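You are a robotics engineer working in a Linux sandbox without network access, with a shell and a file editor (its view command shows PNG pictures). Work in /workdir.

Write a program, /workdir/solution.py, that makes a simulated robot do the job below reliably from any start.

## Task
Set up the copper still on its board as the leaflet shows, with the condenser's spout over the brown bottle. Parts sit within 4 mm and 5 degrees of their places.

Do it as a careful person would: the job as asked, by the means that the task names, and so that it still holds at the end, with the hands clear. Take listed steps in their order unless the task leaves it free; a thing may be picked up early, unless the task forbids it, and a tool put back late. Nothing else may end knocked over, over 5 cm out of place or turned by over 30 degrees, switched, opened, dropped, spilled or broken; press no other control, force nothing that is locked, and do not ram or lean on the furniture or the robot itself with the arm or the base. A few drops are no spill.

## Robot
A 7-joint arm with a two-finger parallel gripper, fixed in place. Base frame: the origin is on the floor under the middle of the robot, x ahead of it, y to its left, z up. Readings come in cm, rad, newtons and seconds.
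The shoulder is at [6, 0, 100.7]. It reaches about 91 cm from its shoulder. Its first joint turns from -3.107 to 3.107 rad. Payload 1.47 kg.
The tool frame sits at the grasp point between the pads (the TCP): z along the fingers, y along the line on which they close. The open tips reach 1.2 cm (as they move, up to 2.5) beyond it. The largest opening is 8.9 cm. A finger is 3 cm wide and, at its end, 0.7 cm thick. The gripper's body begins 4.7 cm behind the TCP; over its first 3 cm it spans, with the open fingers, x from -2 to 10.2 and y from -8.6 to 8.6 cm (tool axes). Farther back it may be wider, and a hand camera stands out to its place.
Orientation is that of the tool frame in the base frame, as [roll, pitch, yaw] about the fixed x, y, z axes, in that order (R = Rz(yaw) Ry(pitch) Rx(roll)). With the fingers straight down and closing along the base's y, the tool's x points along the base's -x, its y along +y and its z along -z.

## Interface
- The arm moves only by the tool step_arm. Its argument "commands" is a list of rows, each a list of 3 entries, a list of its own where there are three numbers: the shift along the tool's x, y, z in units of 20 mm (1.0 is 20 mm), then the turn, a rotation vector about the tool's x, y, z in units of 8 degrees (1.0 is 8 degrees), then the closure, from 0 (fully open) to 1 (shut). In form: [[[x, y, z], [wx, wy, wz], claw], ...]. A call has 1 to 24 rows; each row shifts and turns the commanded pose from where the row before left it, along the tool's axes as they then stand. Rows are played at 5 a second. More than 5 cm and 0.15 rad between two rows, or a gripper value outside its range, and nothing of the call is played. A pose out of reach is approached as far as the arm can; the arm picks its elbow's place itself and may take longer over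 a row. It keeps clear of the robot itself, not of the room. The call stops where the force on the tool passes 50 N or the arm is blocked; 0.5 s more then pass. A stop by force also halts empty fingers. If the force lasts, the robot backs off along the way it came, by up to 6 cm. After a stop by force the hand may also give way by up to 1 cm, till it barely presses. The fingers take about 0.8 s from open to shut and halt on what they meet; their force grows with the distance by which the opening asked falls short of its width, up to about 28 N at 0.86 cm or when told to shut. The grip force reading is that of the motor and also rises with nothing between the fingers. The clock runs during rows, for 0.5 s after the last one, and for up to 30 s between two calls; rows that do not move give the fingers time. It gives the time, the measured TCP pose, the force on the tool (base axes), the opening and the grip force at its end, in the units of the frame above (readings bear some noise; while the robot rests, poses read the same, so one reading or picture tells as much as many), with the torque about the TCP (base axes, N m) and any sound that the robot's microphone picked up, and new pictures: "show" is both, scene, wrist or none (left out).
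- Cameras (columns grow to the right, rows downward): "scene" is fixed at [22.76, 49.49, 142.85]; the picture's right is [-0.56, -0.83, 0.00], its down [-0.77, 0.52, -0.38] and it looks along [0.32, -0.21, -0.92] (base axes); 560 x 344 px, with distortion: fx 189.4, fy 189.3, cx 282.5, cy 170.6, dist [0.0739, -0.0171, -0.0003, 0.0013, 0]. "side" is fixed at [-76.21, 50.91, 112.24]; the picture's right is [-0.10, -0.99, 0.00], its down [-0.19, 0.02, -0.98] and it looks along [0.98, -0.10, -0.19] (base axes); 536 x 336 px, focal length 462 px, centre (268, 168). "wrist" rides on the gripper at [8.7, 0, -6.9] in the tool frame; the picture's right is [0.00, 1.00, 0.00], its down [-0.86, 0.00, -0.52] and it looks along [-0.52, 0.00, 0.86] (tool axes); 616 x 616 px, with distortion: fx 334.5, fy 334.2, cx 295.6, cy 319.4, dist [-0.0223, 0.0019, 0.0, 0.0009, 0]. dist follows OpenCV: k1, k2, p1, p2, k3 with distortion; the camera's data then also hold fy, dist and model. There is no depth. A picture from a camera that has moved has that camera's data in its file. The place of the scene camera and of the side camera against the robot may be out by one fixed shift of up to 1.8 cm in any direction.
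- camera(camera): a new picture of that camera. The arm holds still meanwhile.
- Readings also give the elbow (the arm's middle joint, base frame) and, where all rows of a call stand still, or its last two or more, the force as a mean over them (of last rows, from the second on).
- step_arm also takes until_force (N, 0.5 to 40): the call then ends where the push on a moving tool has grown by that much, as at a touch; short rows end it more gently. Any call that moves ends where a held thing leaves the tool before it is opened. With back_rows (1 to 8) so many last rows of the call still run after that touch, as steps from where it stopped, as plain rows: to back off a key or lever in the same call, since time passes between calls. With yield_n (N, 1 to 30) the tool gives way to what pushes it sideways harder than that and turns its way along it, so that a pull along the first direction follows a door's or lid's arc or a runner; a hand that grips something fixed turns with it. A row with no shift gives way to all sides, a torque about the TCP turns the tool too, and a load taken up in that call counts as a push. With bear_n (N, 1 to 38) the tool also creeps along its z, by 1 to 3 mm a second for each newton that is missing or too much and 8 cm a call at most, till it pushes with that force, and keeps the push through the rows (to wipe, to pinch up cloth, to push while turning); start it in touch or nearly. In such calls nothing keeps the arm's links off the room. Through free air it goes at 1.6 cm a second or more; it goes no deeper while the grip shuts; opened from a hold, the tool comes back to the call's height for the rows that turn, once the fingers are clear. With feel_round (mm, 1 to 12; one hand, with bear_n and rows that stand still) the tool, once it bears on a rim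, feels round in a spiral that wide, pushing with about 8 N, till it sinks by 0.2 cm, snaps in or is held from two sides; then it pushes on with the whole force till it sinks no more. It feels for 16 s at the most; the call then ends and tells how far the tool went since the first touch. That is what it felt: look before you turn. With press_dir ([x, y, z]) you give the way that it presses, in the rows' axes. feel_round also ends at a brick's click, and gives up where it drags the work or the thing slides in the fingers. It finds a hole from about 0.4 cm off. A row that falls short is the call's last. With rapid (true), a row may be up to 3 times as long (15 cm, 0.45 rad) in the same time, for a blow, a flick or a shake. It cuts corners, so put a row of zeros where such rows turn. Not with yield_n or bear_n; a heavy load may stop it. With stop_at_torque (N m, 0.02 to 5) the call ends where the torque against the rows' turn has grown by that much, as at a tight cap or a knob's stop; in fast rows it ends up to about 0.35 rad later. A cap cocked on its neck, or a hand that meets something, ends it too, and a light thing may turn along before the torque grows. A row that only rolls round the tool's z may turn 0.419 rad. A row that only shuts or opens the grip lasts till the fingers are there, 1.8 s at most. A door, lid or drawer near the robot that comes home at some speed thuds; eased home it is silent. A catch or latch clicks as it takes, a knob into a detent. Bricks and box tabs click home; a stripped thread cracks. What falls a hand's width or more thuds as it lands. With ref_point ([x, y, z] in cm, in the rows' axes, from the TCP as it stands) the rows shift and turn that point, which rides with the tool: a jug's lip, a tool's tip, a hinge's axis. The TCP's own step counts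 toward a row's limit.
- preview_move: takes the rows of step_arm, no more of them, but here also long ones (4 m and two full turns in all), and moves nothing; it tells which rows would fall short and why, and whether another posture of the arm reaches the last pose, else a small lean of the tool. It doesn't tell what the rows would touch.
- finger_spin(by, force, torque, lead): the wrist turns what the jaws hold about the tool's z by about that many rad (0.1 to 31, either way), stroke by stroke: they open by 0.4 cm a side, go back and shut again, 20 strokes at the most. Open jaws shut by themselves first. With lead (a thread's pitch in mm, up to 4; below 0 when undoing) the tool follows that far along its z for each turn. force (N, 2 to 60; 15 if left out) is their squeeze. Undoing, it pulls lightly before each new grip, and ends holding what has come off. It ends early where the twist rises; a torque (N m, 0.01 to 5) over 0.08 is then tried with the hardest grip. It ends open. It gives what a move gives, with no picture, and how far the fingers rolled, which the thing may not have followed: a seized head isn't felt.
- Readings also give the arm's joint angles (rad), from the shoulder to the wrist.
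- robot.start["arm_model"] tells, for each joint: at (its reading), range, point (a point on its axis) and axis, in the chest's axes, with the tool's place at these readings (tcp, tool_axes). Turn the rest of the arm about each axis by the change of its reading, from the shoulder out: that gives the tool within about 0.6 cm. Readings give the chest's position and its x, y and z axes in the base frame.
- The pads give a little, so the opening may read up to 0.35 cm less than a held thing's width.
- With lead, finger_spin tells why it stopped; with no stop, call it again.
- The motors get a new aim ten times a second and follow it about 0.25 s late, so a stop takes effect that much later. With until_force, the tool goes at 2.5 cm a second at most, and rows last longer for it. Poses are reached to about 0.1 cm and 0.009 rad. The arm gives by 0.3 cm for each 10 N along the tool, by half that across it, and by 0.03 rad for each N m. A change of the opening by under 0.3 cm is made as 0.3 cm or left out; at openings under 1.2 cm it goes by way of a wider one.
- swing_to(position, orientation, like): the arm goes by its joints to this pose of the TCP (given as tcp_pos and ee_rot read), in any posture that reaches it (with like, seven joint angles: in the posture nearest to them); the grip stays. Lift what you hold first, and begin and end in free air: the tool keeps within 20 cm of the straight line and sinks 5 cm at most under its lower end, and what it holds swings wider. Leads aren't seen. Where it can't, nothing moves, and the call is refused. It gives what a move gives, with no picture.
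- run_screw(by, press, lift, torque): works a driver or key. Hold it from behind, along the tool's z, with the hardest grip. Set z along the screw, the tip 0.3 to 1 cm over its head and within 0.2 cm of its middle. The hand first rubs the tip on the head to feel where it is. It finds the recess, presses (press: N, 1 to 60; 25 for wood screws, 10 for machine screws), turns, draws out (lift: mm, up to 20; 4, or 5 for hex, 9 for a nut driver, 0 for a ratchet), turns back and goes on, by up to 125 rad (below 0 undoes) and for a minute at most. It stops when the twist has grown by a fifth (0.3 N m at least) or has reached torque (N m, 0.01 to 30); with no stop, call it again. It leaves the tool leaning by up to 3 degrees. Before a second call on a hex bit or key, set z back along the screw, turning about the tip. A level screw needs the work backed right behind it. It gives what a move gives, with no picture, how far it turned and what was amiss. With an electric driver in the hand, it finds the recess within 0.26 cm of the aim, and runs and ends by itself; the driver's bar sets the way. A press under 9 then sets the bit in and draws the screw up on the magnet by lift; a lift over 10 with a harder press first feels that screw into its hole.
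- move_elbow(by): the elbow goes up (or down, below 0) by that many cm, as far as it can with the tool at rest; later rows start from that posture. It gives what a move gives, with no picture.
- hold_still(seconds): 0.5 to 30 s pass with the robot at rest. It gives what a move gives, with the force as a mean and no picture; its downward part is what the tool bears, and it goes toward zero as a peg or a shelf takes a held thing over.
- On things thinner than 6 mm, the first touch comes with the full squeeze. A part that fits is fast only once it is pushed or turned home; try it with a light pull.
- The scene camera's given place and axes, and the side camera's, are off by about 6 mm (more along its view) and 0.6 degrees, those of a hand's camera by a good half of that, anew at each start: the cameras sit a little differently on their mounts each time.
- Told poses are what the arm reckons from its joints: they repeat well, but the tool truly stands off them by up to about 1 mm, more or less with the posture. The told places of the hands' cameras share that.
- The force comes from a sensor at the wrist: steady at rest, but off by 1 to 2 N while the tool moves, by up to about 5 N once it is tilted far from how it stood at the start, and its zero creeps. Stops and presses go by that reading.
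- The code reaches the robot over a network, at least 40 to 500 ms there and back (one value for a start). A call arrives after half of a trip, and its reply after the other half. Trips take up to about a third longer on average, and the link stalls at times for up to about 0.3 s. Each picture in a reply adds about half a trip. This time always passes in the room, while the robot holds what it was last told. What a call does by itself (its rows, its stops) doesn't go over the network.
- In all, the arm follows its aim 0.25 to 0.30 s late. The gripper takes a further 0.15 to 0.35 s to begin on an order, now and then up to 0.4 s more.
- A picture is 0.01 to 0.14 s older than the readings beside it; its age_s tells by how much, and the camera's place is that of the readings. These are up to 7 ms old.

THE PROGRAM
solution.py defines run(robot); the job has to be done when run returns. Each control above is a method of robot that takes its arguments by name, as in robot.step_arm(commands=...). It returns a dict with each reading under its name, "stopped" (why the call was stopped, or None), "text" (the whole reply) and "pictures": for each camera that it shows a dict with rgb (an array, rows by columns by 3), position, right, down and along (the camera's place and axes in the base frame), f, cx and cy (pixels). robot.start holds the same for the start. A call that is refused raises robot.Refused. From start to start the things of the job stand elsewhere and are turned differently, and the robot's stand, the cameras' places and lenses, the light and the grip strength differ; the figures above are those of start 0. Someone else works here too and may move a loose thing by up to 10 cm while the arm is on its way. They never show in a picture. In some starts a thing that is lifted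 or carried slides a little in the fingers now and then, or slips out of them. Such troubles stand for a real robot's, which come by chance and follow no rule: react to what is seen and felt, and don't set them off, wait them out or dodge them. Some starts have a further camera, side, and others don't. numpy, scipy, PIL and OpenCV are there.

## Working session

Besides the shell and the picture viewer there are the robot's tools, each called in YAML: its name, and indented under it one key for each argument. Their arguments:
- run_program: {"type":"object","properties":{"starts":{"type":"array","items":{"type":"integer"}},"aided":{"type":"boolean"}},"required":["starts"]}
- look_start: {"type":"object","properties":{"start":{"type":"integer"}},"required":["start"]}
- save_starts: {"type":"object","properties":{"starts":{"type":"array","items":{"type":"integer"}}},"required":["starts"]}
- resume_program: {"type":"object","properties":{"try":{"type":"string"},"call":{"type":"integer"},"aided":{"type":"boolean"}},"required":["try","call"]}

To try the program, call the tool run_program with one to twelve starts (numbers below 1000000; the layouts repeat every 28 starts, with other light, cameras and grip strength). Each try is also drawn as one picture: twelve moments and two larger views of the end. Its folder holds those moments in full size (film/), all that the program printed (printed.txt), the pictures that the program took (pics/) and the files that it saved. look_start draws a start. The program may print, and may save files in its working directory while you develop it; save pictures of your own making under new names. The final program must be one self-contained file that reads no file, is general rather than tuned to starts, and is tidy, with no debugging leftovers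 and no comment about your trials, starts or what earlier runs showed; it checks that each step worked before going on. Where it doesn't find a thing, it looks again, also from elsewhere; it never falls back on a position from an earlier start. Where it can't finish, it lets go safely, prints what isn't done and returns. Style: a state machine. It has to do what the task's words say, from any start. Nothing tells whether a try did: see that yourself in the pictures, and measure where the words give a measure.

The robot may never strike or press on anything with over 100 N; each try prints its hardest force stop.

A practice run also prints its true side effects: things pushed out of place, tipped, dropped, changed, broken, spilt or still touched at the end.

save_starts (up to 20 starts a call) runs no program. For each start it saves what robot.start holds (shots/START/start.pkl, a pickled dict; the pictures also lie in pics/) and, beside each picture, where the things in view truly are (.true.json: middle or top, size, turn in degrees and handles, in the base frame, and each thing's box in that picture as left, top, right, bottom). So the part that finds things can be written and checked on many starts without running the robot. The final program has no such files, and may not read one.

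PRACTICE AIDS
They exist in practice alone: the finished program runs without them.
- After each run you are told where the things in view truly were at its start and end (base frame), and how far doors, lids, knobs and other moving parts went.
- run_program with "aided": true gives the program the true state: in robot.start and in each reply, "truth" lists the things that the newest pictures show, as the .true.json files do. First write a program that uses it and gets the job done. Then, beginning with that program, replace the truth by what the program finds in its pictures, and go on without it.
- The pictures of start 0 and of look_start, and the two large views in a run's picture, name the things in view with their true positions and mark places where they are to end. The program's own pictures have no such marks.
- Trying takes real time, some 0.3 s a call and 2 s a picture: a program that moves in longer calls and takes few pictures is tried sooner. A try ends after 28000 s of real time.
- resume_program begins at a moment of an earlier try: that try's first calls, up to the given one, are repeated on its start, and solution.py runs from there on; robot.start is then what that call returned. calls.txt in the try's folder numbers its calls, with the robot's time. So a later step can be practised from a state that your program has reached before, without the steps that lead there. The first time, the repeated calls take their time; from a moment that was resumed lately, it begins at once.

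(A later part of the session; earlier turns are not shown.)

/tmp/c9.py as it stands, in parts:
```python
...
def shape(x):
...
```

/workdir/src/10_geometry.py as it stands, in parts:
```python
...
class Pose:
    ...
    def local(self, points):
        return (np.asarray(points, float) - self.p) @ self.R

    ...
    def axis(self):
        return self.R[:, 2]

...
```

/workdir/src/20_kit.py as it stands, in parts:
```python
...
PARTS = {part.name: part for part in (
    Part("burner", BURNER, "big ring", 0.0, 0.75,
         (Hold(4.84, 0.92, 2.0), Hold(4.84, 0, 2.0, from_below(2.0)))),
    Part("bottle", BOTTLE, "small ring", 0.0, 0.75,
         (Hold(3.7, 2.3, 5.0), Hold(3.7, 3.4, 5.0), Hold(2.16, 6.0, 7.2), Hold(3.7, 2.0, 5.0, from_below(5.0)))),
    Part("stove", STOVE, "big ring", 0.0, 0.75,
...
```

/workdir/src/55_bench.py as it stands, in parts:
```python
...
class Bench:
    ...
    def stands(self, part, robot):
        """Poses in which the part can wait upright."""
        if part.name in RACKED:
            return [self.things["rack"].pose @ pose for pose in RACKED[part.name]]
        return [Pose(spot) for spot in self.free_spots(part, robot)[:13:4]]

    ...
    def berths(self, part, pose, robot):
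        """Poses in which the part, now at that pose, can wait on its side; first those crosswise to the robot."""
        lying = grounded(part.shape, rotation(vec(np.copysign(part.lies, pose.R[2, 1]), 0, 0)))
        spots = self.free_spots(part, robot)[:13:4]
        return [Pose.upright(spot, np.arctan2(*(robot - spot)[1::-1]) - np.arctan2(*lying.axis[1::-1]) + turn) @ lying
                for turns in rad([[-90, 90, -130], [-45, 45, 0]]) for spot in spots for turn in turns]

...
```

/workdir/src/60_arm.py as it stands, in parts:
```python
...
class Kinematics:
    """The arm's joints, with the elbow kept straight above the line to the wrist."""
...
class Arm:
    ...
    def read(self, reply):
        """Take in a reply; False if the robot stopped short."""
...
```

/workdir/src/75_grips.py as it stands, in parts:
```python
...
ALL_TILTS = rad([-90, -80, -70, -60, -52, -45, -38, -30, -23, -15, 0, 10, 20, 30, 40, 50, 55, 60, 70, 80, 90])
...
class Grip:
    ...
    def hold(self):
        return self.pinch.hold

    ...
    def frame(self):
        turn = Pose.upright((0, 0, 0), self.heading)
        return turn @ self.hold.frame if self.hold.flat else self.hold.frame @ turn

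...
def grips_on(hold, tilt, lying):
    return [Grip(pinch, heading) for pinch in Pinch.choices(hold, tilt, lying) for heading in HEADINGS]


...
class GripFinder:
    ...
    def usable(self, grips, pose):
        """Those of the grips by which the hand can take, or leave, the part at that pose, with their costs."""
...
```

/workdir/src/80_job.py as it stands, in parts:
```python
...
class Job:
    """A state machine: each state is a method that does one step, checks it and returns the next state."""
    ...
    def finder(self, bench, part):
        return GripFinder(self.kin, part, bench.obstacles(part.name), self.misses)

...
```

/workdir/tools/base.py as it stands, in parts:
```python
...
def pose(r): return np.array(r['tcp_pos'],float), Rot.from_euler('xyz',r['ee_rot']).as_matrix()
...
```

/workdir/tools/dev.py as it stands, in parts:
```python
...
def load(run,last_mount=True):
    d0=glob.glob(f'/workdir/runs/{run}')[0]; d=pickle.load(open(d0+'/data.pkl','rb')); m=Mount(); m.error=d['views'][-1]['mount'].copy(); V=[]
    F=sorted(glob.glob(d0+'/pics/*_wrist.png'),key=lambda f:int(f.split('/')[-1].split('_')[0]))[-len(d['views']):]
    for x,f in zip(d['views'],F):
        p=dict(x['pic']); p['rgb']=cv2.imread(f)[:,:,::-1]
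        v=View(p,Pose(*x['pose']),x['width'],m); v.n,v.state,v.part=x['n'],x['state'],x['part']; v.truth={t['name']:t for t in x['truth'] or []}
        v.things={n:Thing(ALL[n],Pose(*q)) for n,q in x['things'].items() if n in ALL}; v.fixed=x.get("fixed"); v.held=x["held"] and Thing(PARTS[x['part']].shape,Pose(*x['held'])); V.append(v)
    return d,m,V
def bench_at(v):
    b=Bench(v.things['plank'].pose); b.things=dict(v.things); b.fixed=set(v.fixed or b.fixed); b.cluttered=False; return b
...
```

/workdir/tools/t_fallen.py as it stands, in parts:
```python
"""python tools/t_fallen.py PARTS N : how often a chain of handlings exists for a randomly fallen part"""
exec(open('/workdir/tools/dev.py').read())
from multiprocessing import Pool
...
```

```bash
cd /workdir; python tools/brief.py 022 90
```

```text
== 022_start14 calls 931 t 1920 swings 45 Not in place: thermometer. Reason: the thermometer doesn't get to its place.
#58 off [ 0.01 -0.01 -0.06] F [ 0.   0.3 -0.1] w 5.36 foot 5.29 | / FORCED DROP bottle left the tool
74 bottle identify>choose missing [] fallen [('bottle', 89)]
74 coil choose>approach coil PARK>0 h0 t10 hand [35. 10. -0.]
#88 until 4.0 off [0.11 0.03 0.99] F [-0.1 -0.2  0.1] w 1.95 foot -0.01 | touch
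91 bottle choose>approach bottle PARK>90 h0 t90 hand [43.  1.  0.]
#107 until 4.0 off [-0.02 -0.02  1.06] F [0.  0.2 0. ] w 3.65 foot 1.89 | touch
110 bottle choose>approach bottle PARK>0 h2 t-45 hand [-92.  44.  -1.]
118 bottle approach>choose bottle lean 91 err [-0.17 -3.57  2.55] tilt 90 yaw -174 at [ -9.75 -23.44   1.72]
118 bottle choose>approach bottle PARK>0 h2 t70 hand [ 87. -21.  -2.]
#137 until 4.0 off [ 0.04 -0.    0.98] F [-0.6  0.6 -0.2] w 2.11 foot -0.03 | touch
#270 off [  2.14  10.4  -16.38] F [ 0.8 -0.4 -0.4] w 3.55 foot 9.00 | / FORCED DROP head left the tool
287 head identify>choose missing [] fallen [('head', 119)]
287 head choose>approach head PARK>120 h2 t-60 hand [171.   1.  -8.]
#306 until 4.0 off [0.05 0.12 0.93] F [0.5 0.3 0. ] w 6.85 foot 4.36 | touch
316 head check>choose head lean 119 err [3.11 0.17 7.8 ] tilt 120 yaw 109 at [-11.79  19.8    4.38]
316 head choose>approach head PARK>0 h1 t-52 hand [ 13.  66. -14.]
#335 until 4.0 off [0.09 0.1  1.09] F [ 0.3 -0.3 -0.5] w 6.85 foot 0.09 | touch
#427 off [-4.31 -1.29 -8.26] F [ 0.2  0.3 -0.7] w 3.17 foot 17.34 | / heard: thud, thud, thud / FORCED DROP pipe left the tool
436 pipe identify>choose missing [] fallen [('pipe', 90)]
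436 pipe choose>approach pipe PARK>90 h7 t-90 hand [120.  -0.   3.]
#457 until 4.0 off [0.03 0.04 0.8 ] F [0.5 1.1 0.3] w 1.04 foot 0.60 | touch
460 pipe choose>approach pipe PARK>90 h1 t-80 hand [110.  11.  -1.]
468 pipe approach>choose pipe lean 87 err [5.81 0.01 0.33] tilt 90 yaw 0 at [-3.56 28.74  0.01]
468 pipe choose>approach pipe PARK>90 h0 t80 hand [179.  -7.   1.]
#486 until 4.0 off [0.   0.08 1.08] F [ 0.1  0.6 -0.3] w 1.57 foot 0.88 | touch
489 pipe choose>approach pipe PARK>0 h0 t30 hand [177. -59.  -2.]
499 pipe reach>look_again  missing ['pipe']
518 pipe identify>choose missing [] fallen [('pipe', 91)]
518 pipe choose>approach pipe PARK>90 h1 t-80 hand [109.  12.  -1.]
#535 until 4.0 off [-0.01  0.07  0.92] F [ 0.9  1.  -0.2] w 0.99 foot 0.72 | touch
544 pipe check>choose pipe lean 89 err [5.72 0.12 0.96] tilt 90 yaw 0 at [-3.76 29.09  0.63]
544 pipe choose>approach pipe PARK>0 h0 t-52 hand [-0. 37.  1.]
552 pipe approach>choose pipe lean 90 err [5.69 0.11 1.08] tilt 90 yaw 0 at [-3.79 29.1   0.76]
552 pipe choose>approach pipe PARK>90 h1 t-80 hand [110.  11.  -0.]
#570 until 4.0 off [0.01 0.07 0.91] F [ 1.2  0.6 -0.1] w 0.99 foot 0.65 | touch
581 pipe check>choose pipe lean 88 err [5.82 0.11 0.85] tilt 90 yaw 0 at [-3.77 29.09  0.52]
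581 pipe choose>approach pipe PARK>0 h0 t-52 hand [-0. 36.  1.]
607 pipe approach>look_again  missing ['pipe']
616 pipe identify>choose missing [] fallen [('pipe', 5)]
   pipe touches 0.94 17.49
#657 off [ 2.06  3.61 -7.87] F [ 1.   1.1 -1.2] w 4.51 foot 6.02 | / FORCED DROP thermometer left the tool
668 thermometer identify>choose missing [] fallen [('thermometer', 177)]
668 thermometer choose>approach thermometer PARK>90 h5 t-23 hand [-24. -26.   2.]
#690 until 4.0 off [ 0.   -0.01  1.18] F [ 0.4  0.4 -1.2] w 0.4 foot 1.63 | touch
700 thermometer approach>choose thermometer lean 93 err [-1.94 -0.02  2.21] tilt 92 yaw -1 at [-15.7   25.29   1.59]
700 thermometer choose>approach thermometer PARK>90 h0 t90 hand [-0. -3. -0.]
#716 until 4.0 off [-0.04 -0.04  1.03] F [ 1.2  1.2 -0.4] w 2.96 foot 1.49 | touch
726 thermometer check>choose thermometer lean 94 err [-1.84  0.07  2.3 ] tilt 92 yaw -2 at [-15.72  25.28   1.67]
726 thermometer choose>approach thermometer PARK>90 h0 t90 hand [-2. -4.  2.]
#742 until 4.0 off [0.01 0.01 1.  ] F [ 1.3  1.2 -0.5] w 2.96 foot 1.44 | touch
751 thermometer check>choose thermometer lean 94 err [-1.87  0.12  2.32] tilt 92 yaw -2 at [-15.49  25.41   1.69]
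751 thermometer choose>approach thermometer PARK>90 h0 t90 hand [-3. -4.  2.]
#767 until 4.0 off [0.   0.01 1.07] F [ 1.3  1.2 -0.2] w 2.96 foot 1.54 | touch
776 thermometer check>choose thermometer lean 93 err [-1.91  0.1   2.38] tilt 92 yaw -3 at [-15.46  25.5    1.65]
776 thermometer choose>approach thermometer PARK>90 h0 t90 hand [-2. -3.  1.]
#792 until 4.0 off [ 0.1  -0.07  1.11] F [ 1.3  1.5 -0.5] w 2.96 foot 1.56 | touch
801 thermometer check>choose thermometer lean 94 err [-1.91  0.03  2.39] tilt 92 yaw -3 at [-15.73  25.09   1.66]
801 thermometer choose>approach thermometer PARK>90 h0 t90 hand [-1. -4.  2.]
#817 until 4.0 off [0.03 0.04 1.06] F [ 1.7  0.9 -0.6] w 2.96 foot 1.49 | touch
826 thermometer check>choose thermometer lean 94 err [-1.91  0.1   2.41] tilt 92 yaw -3 at [-15.75  25.22   1.68]
826 thermometer choose>approach thermometer PARK>90 h0 t90 hand [-2. -4.  1.]
#843 until 4.0 off [-0.02  0.03  1.09] F [ 1.6  1.4 -0.1] w 2.96 foot 1.55 | touch
853 thermometer check>choose thermometer lean 94 err [-1.9   0.02  2.41] tilt 92 yaw -3 at [-15.66  25.29   1.69]
853 thermometer choose>approach thermometer PARK>90 h0 t90 hand [-2. -4.  1.]
#870 until 4.0 off [0.01 0.01 1.08] F [1.6 1.1 0. ] w 2.96 foot 1.52 | touch
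880 thermometer check>choose thermometer lean 94 err [-1.88  0.1   2.33] tilt 92 yaw -4 at [-15.51  25.4    1.71]
880 thermometer choose>approach thermometer PARK>90 h0 t90 hand [-3. -4.  1.]
#896 until 4.0 off [ 0.01 -0.03  1.07] F [ 1.3  1.5 -0.4] w 2.96 foot 1.51 | touch
905 thermometer check>choose thermometer lean 94 err [-1.91  0.06  2.4 ] tilt 92 yaw -3 at [-15.84  25.11   1.68]
905 thermometer choose>approach thermometer PARK>90 h0 t90 hand [-1. -4. -0.]
#921 until 4.0 off [-0.04 -0.    1.04] F [ 1.5  1.3 -0.8] w 2.96 foot 1.51 | touch
930 thermometer check>choose thermometer lean 93 err [-1.82  0.04  2.39] tilt 92 yaw -3 at [-15.65  25.32   1.66]
930 thermometer choose>give_up  the thermometer doesn't get to its place
930 thermometer give_up>withdraw 
```

```bash
cd /workdir; awk '$1+0>=436 && $1+0<=660 || /#[456][0-9][0-9] /' runs/022_start14/log.txt | cut -c1-200 | grep -v swing | head -90
```

```text
    #413 step_arm until 7.0 off [0.05 0.12 0.59] F [ 0.4  0.4 -0.1] w 1.95 foot 10.09 | stopped in row 23: touch; the commanded pose now lies on the row's line, as far along as the tool got
    #427 step_arm until None off [-4.31 -1.29 -8.26] F [ 0.2  0.3 -0.7] w 3.17 foot 17.34 | mean force: [0.24, 0.29, -0.53] / heard: thud, thud, thud / FORCED DROP pipe left the tool
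 436   836s look_again cpu  1.2 -> identify 
 436   836s identify  cpu 13.4 -> choose missing [] fallen [('pipe', 90)]
 436   836s choose    cpu 13.0 -> approach pipe PARK>90 h7 t-90 hand [120.  -0.   3.]
 446   879s approach  cpu  2.5 -> reach pipe lean 90 err [-2.91  5.04  1.11] tilt 90 yaw 1 at [-6.51 27.48  0.79]
 449   885s reach     cpu  0.3 -> grasp pipe lean 89 err [-2.99  5.09  1.1 ] tilt 90 yaw 1 at [-6.46 27.5   0.78]
 451   888s grasp     cpu  0.0 -> lift w 1.04
 452   889s lift      cpu  0.0 -> put_down 
    #457 step_arm until 4.0 off [0.03 0.04 0.8 ] F [0.5 1.1 0.3] w 1.04 foot 0.60 | stopped in row 16: touch; the commanded pose now lies on the row's line, as far along as the tool got
 457   901s put_down  cpu  0.8 -> release 
 459   904s release   cpu  0.0 -> check 
 460   904s check     cpu  0.2 -> choose pipe lean 90 err [5.69 0.03 1.09] tilt 90 yaw 1 at [-3.63 28.84  0.77]
 460   904s choose    cpu 14.2 -> approach pipe PARK>90 h1 t-80 hand [110.  11.  -1.]
 468   937s approach  cpu  2.8 -> choose pipe lean 87 err [5.81 0.01 0.33] tilt 90 yaw 0 at [-3.56 28.74  0.01]
 468   937s choose    cpu 13.1 -> approach pipe PARK>90 h0 t80 hand [179.  -7.   1.]
 476   966s approach  cpu  2.7 -> reach pipe lean 89 err [5.77 0.07 1.  ] tilt 90 yaw 0 at [-3.55 28.81  0.68]
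 479   972s reach     cpu  0.3 -> grasp pipe lean 89 err [5.77 0.07 1.02] tilt 90 yaw 0 at [-3.55 28.81  0.7 ]
 481   975s grasp     cpu  0.0 -> lift w 1.57
 482   976s lift      cpu  0.0 -> put_down 
    #486 step_arm until 4.0 off [0.   0.08 1.08] F [ 0.1  0.6 -0.3] w 1.57 foot 0.88 | stopped in row 15: touch; the commanded pose now lies on the row's line, as far along as the tool got
 486   983s put_down  cpu  0.8 -> release 
 488   986s release   cpu  0.0 -> check 
 489   986s check     cpu  0.2 -> choose pipe lean 89 err [5.84 0.03 0.93] tilt 90 yaw 0 at [-6.07 23.78  0.6 ]
 489   986s choose    cpu  1.5 -> approach pipe PARK>0 h0 t30 hand [177. -59.  -2.]
 495  1000s approach  cpu  2.0 -> reach pipe lean 90 err [5.74 0.08 1.12] tilt 90 yaw 0 at [-6.11 23.89  0.8 ]
 499  1007s reach     cpu  0.2 -> look_again  missing ['pipe']
 511  1030s look_again cpu  2.2 -> identify 
 518  1059s identify  cpu 22.3 -> choose missing [] fallen [('pipe', 91)]
 518  1059s choose    cpu  8.3 -> approach pipe PARK>90 h1 t-80 hand [109.  12.  -1.]
 525  1086s approach  cpu  1.6 -> reach pipe lean 89 err [ 5.76 -0.    0.88] tilt 90 yaw 0 at [-6.15 23.81  0.55]
 528  1092s reach     cpu  0.2 -> grasp pipe lean 89 err [5.77 0.   0.95] tilt 90 yaw 0 at [-6.14 23.81  0.62]
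 530  1095s grasp     cpu  0.0 -> lift w 0.99
 531  1096s lift      cpu  0.0 -> put_down 
    #535 step_arm until 4.0 off [-0.01  0.07  0.92] F [ 0.9  1.  -0.2] w 0.99 foot 0.72 | stopped in row 16: touch; the commanded pose now lies on the row's line, as far along as the tool got
 535  1104s put_down  cpu  0.7 -> release 
 537  1107s release   cpu  0.0 -> check 
 544  1118s check     cpu  3.1 -> choose pipe lean 89 err [5.72 0.12 0.96] tilt 90 yaw 0 at [-3.76 29.09  0.63]
 544  1118s choose    cpu  1.2 -> approach pipe PARK>0 h0 t-52 hand [-0. 37.  1.]
 552  1137s approach  cpu  2.4 -> choose pipe lean 90 err [5.69 0.11 1.08] tilt 90 yaw 0 at [-3.79 29.1   0.76]
 552  1137s choose    cpu 13.0 -> approach pipe PARK>90 h1 t-80 hand [110.  11.  -0.]
 560  1168s approach  cpu  2.6 -> reach pipe lean 89 err [5.73 0.1  0.79] tilt 90 yaw 0 at [-3.77 29.07  0.46]
 563  1173s reach     cpu  0.3 -> grasp pipe lean 89 err [5.74 0.09 0.88] tilt 90 yaw 0 at [-3.77 29.06  0.55]
 565  1176s grasp     cpu  0.0 -> lift w 0.99
 566  1178s lift      cpu  0.0 -> put_down 
    #570 step_arm until 4.0 off [0.01 0.07 0.91] F [ 1.2  0.6 -0.1] w 0.99 foot 0.65 | stopped in row 16: touch; the commanded pose now lies on the row's line, as far along as the tool got
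 570  1185s put_down  cpu  0.8 -> release 
 572  1188s release   cpu  0.0 -> check 
 581  1202s check     cpu  2.7 -> choose pipe lean 88 err [5.82 0.11 0.85] tilt 90 yaw 0 at [-3.77 29.09  0.52]
 581  1202s choose    cpu  1.0 -> approach pipe PARK>0 h0 t-52 hand [-0. 36.  1.]
 589  1220s approach  cpu  1.9 -> reach pipe lean 90 err [5.79 0.08 1.1 ] tilt 90 yaw 0 at [-3.8  29.09  0.78]
 592  1225s reach     cpu  0.2 -> grasp pipe lean 89 err [5.78 0.09 0.93] tilt 90 yaw 0 at [-3.81 29.1   0.6 ]
 594  1228s grasp     cpu  0.0 -> lift w 1.57
 595  1229s lift      cpu  0.0 -> put_down 
    #602 step_arm until 7.0 off [-0.03  0.03  0.73] F [ 0.7  0.3 -1.2] w 1.57 foot 0.94 | stopped in row 22: touch; the commanded pose now lies on the row's line, as far along as the tool got
 602  1249s put_down  cpu  0.9 -> release 
 604  1252s release   cpu  0.0 -> check 
 605  1252s check     cpu  0.1 -> choose pipe lean 0 err [0.4  0.26 0.83] tilt 4 yaw -2 at [-15.15   5.84   0.8 ]
 605  1252s choose    cpu  0.2 -> approach pipe h0 t0 hand [177.  -0.   0.]
 607  1255s approach  cpu  0.3 -> look_again  missing ['pipe']
 616  1272s look_again cpu  1.0 -> identify 
 616  1272s identify  cpu  9.1 -> choose missing [] fallen [('pipe', 5)]
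 616  1272s choose    cpu  0.3 -> approach pipe h0 t0 hand [179.  -1.   4.]
 623  1295s approach  cpu  2.1 -> reach pipe lean 4 err [ 0.13 -0.39  0.92] tilt 4 yaw 0 at [-15.79   5.58   0.89]
 626  1300s reach     cpu  0.3 -> grasp pipe lean 4 err [ 0.14 -0.37  0.89] tilt 4 yaw 0 at [-15.77   5.58   0.86]
 628  1303s grasp     cpu  0.0 -> lift w 1.52
 629  1305s lift      cpu  0.0 -> carry 
 634  1314s carry     cpu  0.7 -> align 
 634  1314s align     cpu  0.7 -> seat pipe lean 0 err [-0.09  0.08  0.02] tilt 0 yaw -0 | head lean 0 err [-0.06 -0.03  0.03] tilt 0 yaw -148  | coil lean 0 err [-0.03 -0.01  0.03] tilt 0 yaw 141
    #639 step_arm until 7.0 off [0.05 0.03 0.59] F [ 1.   1.1 -0.7] w 1.52 foot 17.49 | stopped in row 24: touch; the commanded pose now lies on the row's line, as far along as the tool got
 639  1327s seat      cpu  0.1 -> release off [ 0.05  0.03 -0.01]
 641  1330s release   cpu  0.0 -> check 
 642  1330s check     cpu  0.2 -> choose pipe lean 0 err [-0.05  0.01  0.03] tilt 0 yaw -0 at [-0.03  7.42 17.5 ]
 642  1330s choose    cpu  0.0 -> choose 
 642  1330s choose    cpu  0.2 -> approach thermometer h0 t10 hand [67. 10. -0.]
 650  1345s approach  cpu  1.8 -> reach thermometer lean 0 err [0.09 0.05 0.03] tilt 0 yaw -67 at [-8.   -1.27  0.  ]
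 653  1350s reach     cpu  0.3 -> grasp thermometer lean 0 err [0.04 0.06 0.03] tilt 0 yaw -67 at [-8.03 -1.23  0.  ]
 655  1354s grasp     cpu  0.0 -> lift w 2.96
 656  1355s lift      cpu  0.0 -> carry 
    #657 step_arm until None off [ 2.06  3.61 -7.87] F [ 1.   1.1 -1.2] w 4.51 foot 6.02 | mean force: [0.78, 0.71, -0.97] / FORCED DROP thermometer left the tool
 657  1357s carry     cpu  0.5 -> dropped 
 658  1358s dropped   cpu  0.0 -> look_again  missing ['thermometer']
    #690 step_arm until 4.0 off [ 0.   -0.01  1.18] F [ 0.4  0.4 -1.2] w 0.4 foot 1.63 | stopped in row 15: touch; the commanded pose now lies on the row's line, as far along as the tool got
```

```bash
cd /workdir; cat > /tmp/d12.py <<'E'
exec(open('/workdir/tools/dev.py').read())
d,m,V=load('022_start14')
def mk(v):
    b=bench_at(v); job=Job.__new__(Job); job.kin=Kinematics(d['start']); job.bench=b; job.tries=Counter(); job.misses=[]; return job,b
def report(job,b,name,pose,places):
    part=PARTS[name]; f=job.finder(b,part)
    grips=[g for hold in part.holds for tilt in ([0.0] if hold.flat else ALL_TILTS) for g in grips_on(hold,tilt,not hold.flat)]
    taken=f.usable(grips,pose); T={}
    for g,c in taken.items(): T[g.pinch]=min(T.get(g.pinch,99),c)
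    L={}
    for place in places:
        for g,c in f.usable(list(taken) if part.shape.keyed else [g for g in grips if g.pinch in T],place).items(): L[g.pinch]=min(L.get(g.pinch,99),c)
    print('lean %.1f low %.2f'%(np.degrees(pose.lean),pose(part.shape.skin)[:,2].min()-b.table))
    print('  take',' '.join('h%d/%.0f/%.1f'%(part.holds.index(p.hold),np.degrees(p.tilt),p.depth) for p in T if part.holds.index(p.hold)<2))
    print('  both',' '.join('h%d/%.0f/%.1f:%.1f'%(part.holds.index(p.hold),np.degrees(p.tilt),p.depth,T[p]+L[p]) for p in L))
v=[v for v in V if v.n>727][0]; job,b=mk(v); pose=b.things['thermometer'].pose
report(job,b,'thermometer',pose,[b.place(PARTS['thermometer'])])
for berth in b.berths(PARTS['thermometer'],pose,job.kin.shoulder)[:3]:
    print(b.frame.local(berth.p),np.degrees(np.arctan2(*berth.axis[1::-1]))); report(job,b,'thermometer',berth,[b.place(PARTS['thermometer'])])
v=[v for v in V if v.n>461][0]; job,b=mk(v); pose=b.things['pipe'].pose
report(job,b,'pipe',pose,b.stands(PARTS['pipe'],0))
for berth in b.berths(PARTS['pipe'],pose,job.kin.shoulder)[:3]:
    print(b.frame.local(berth.p),np.degrees(np.arctan2(*berth.axis[1::-1]))); report(job,b,'pipe',berth,b.stands(PARTS['pipe'],0))
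E
python /tmp/d12.py
```

```text
lean 93.6 low 0.05
  take h0/-90/0.9 h0/90/0.9 h1/-90/0.9 h1/90/0.9
  both 
[-13.23  22.67   1.45] 178.8224455236849
lean 90.0 low 0.00
  take h0/-90/0.9 h0/-80/1.4 h0/-70/1.3 h0/-60/1.3 h0/-52/1.3 h0/-45/1.3 h0/-38/1.3 h0/-30/1.3 h0/-23/1.3 h0/50/1.3 h0/55/1.3 h0/60/1.3 h0/70/1.3 h0/80/1.4 h0/90/0.9 h1/-90/0.9 h1/-80/1.4 h1/-70/1.3 h1/-60/1.3 h1/-52/1.3 h1/-45/1.3 h1/-38/1.3 h1/-30/1.3 h1/-23/1.3 h1/40/1.3 h1/50/1.3 h1/55/1.3 h1/60/1.3 h1/70/1.3 h1/80/1.4 h1/90/0.9
  both h0/-70/1.3:6.6 h0/-60/1.3:6.5 h0/-52/1.3:6.5 h0/-45/1.3:6.5 h0/-38/1.3:6.6 h0/-30/1.3:6.7 h0/-23/1.3:6.8 h0/50/1.3:5.2 h0/55/1.3:5.4 h0/60/1.3:5.5 h0/70/1.3:5.8 h1/-70/1.3:7.3 h1/-60/1.3:7.2 h1/-52/1.3:7.2 h1/-45/1.3:7.1 h1/-38/1.3:7.2 h1/-30/1.3:7.3 h1/-23/1.3:7.5 h1/40/1.3:4.9 h1/50/1.3:5.8 h1/55/1.3:6.1 h1/60/1.3:6.2 h1/70/1.3:6.5
[-15.77  25.33   1.45] -1.1775544763151078
lean 90.0 low 0.00
  take h0/-90/0.9 h0/-80/1.4 h0/-70/1.3 h0/-60/1.3 h0/70/1.3 h0/80/1.4 h0/90/0.9 h1/-90/0.9 h1/-80/1.4 h1/-70/1.3 h1/70/1.3 h1/80/1.4 h1/90/0.9
  both h0/-70/1.3:6.6 h0/-60/1.3:7.8 h0/70/1.3:6.1 h1/-70/1.3:7.3 h1/70/1.3:7.3
[-14.38  22.16   1.45] 138.8224455236849
lean 90.0 low 0.00
  take h0/-90/0.9 h0/-80/1.4 h0/-70/1.3 h0/-60/1.3 h0/-52/1.3 h0/50/1.3 h0/55/1.3 h0/60/1.3 h0/70/1.3 h0/80/1.4 h0/90/0.9 h1/-90/0.9 h1/-80/1.4 h1/-70/1.3 h1/-60/1.3 h1/-52/1.3 h1/50/1.3 h1/55/1.3 h1/60/1.3 h1/70/1.3 h1/80/1.4 h1/90/0.9
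  both h0/-70/1.3:7.7 h0/-60/1.3:7.3 h0/-52/1.3:7.4 h0/50/1.3:5.5 h0/55/1.3:5.2 h0/60/1.3:5.2 h0/70/1.3:5.5 h1/-70/1.3:8.4 h1/-60/1.3:8.0 h1/-52/1.3:8.3 h1/50/1.3:6.3 h1/55/1.3:6.0 h1/60/1.3:5.9 h1/70/1.3:6.2
lean 90.1 low -0.07
  take h0/-80/0.6 h0/80/0.6 h1/-90/0.4 h1/-80/0.4 h1/-70/0.4 h1/70/0.4 h1/80/0.4
  both 
[-6.23 23.76  0.78] 178.82244552368488
lean 90.0 low 0.00
  take h0/-90/0.6 h0/-80/0.6 h0/-60/0.6 h0/-52/0.6 h0/-45/0.6 h0/-38/0.6 h0/-30/0.6 h0/-23/0.6 h0/30/0.6 h0/40/0.6 h0/50/0.6 h0/55/0.6 h0/60/0.6 h0/80/0.6 h0/90/0.6 h1/-90/0.7 h1/-90/0.4 h1/-80/0.7 h1/-80/0.4 h1/-70/0.7 h1/-70/0.4 h1/70/0.7 h1/70/0.4 h1/80/0.7 h1/80/0.4
  both h0/-30/0.6:8.0 h0/-23/0.6:8.0 h0/30/0.6:7.4 h0/40/0.6:7.7 h5/-23/0.7:11.8 h0/-60/0.6:8.6 h0/-52/0.6:8.3 h0/-45/0.6:8.1 h0/-38/0.6:8.0 h0/50/0.6:8.3 h0/55/0.6:8.7 h0/60/0.6:9.1
[-22.77  24.24   0.78] -1.177554476315115
lean 90.0 low 0.00
  take h0/-90/0.6 h0/-80/0.6 h0/90/0.6 h1/-90/0.7 h1/-90/0.4 h1/-80/0.4 h1/55/0.7 h1/55/0.4 h1/60/0.7 h1/60/0.4 h1/70/0.7 h1/70/0.4 h1/80/0.7 h1/80/0.4 h1/90/0.7 h1/90/0.4
  both 
[-8.32 18.5   0.78] 138.82244552368488
lean 90.0 low 0.00
  take h0/-90/0.6 h0/-80/0.6 h0/80/0.6 h0/90/0.6 h1/-90/0.7 h1/-90/0.4 h1/-80/0.7 h1/-80/0.4 h1/-70/0.7 h1/-70/0.4 h1/70/0.7 h1/70/0.4 h1/80/0.7 h1/80/0.4 h1/90/0.7 h1/90/0.4
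  both 
```

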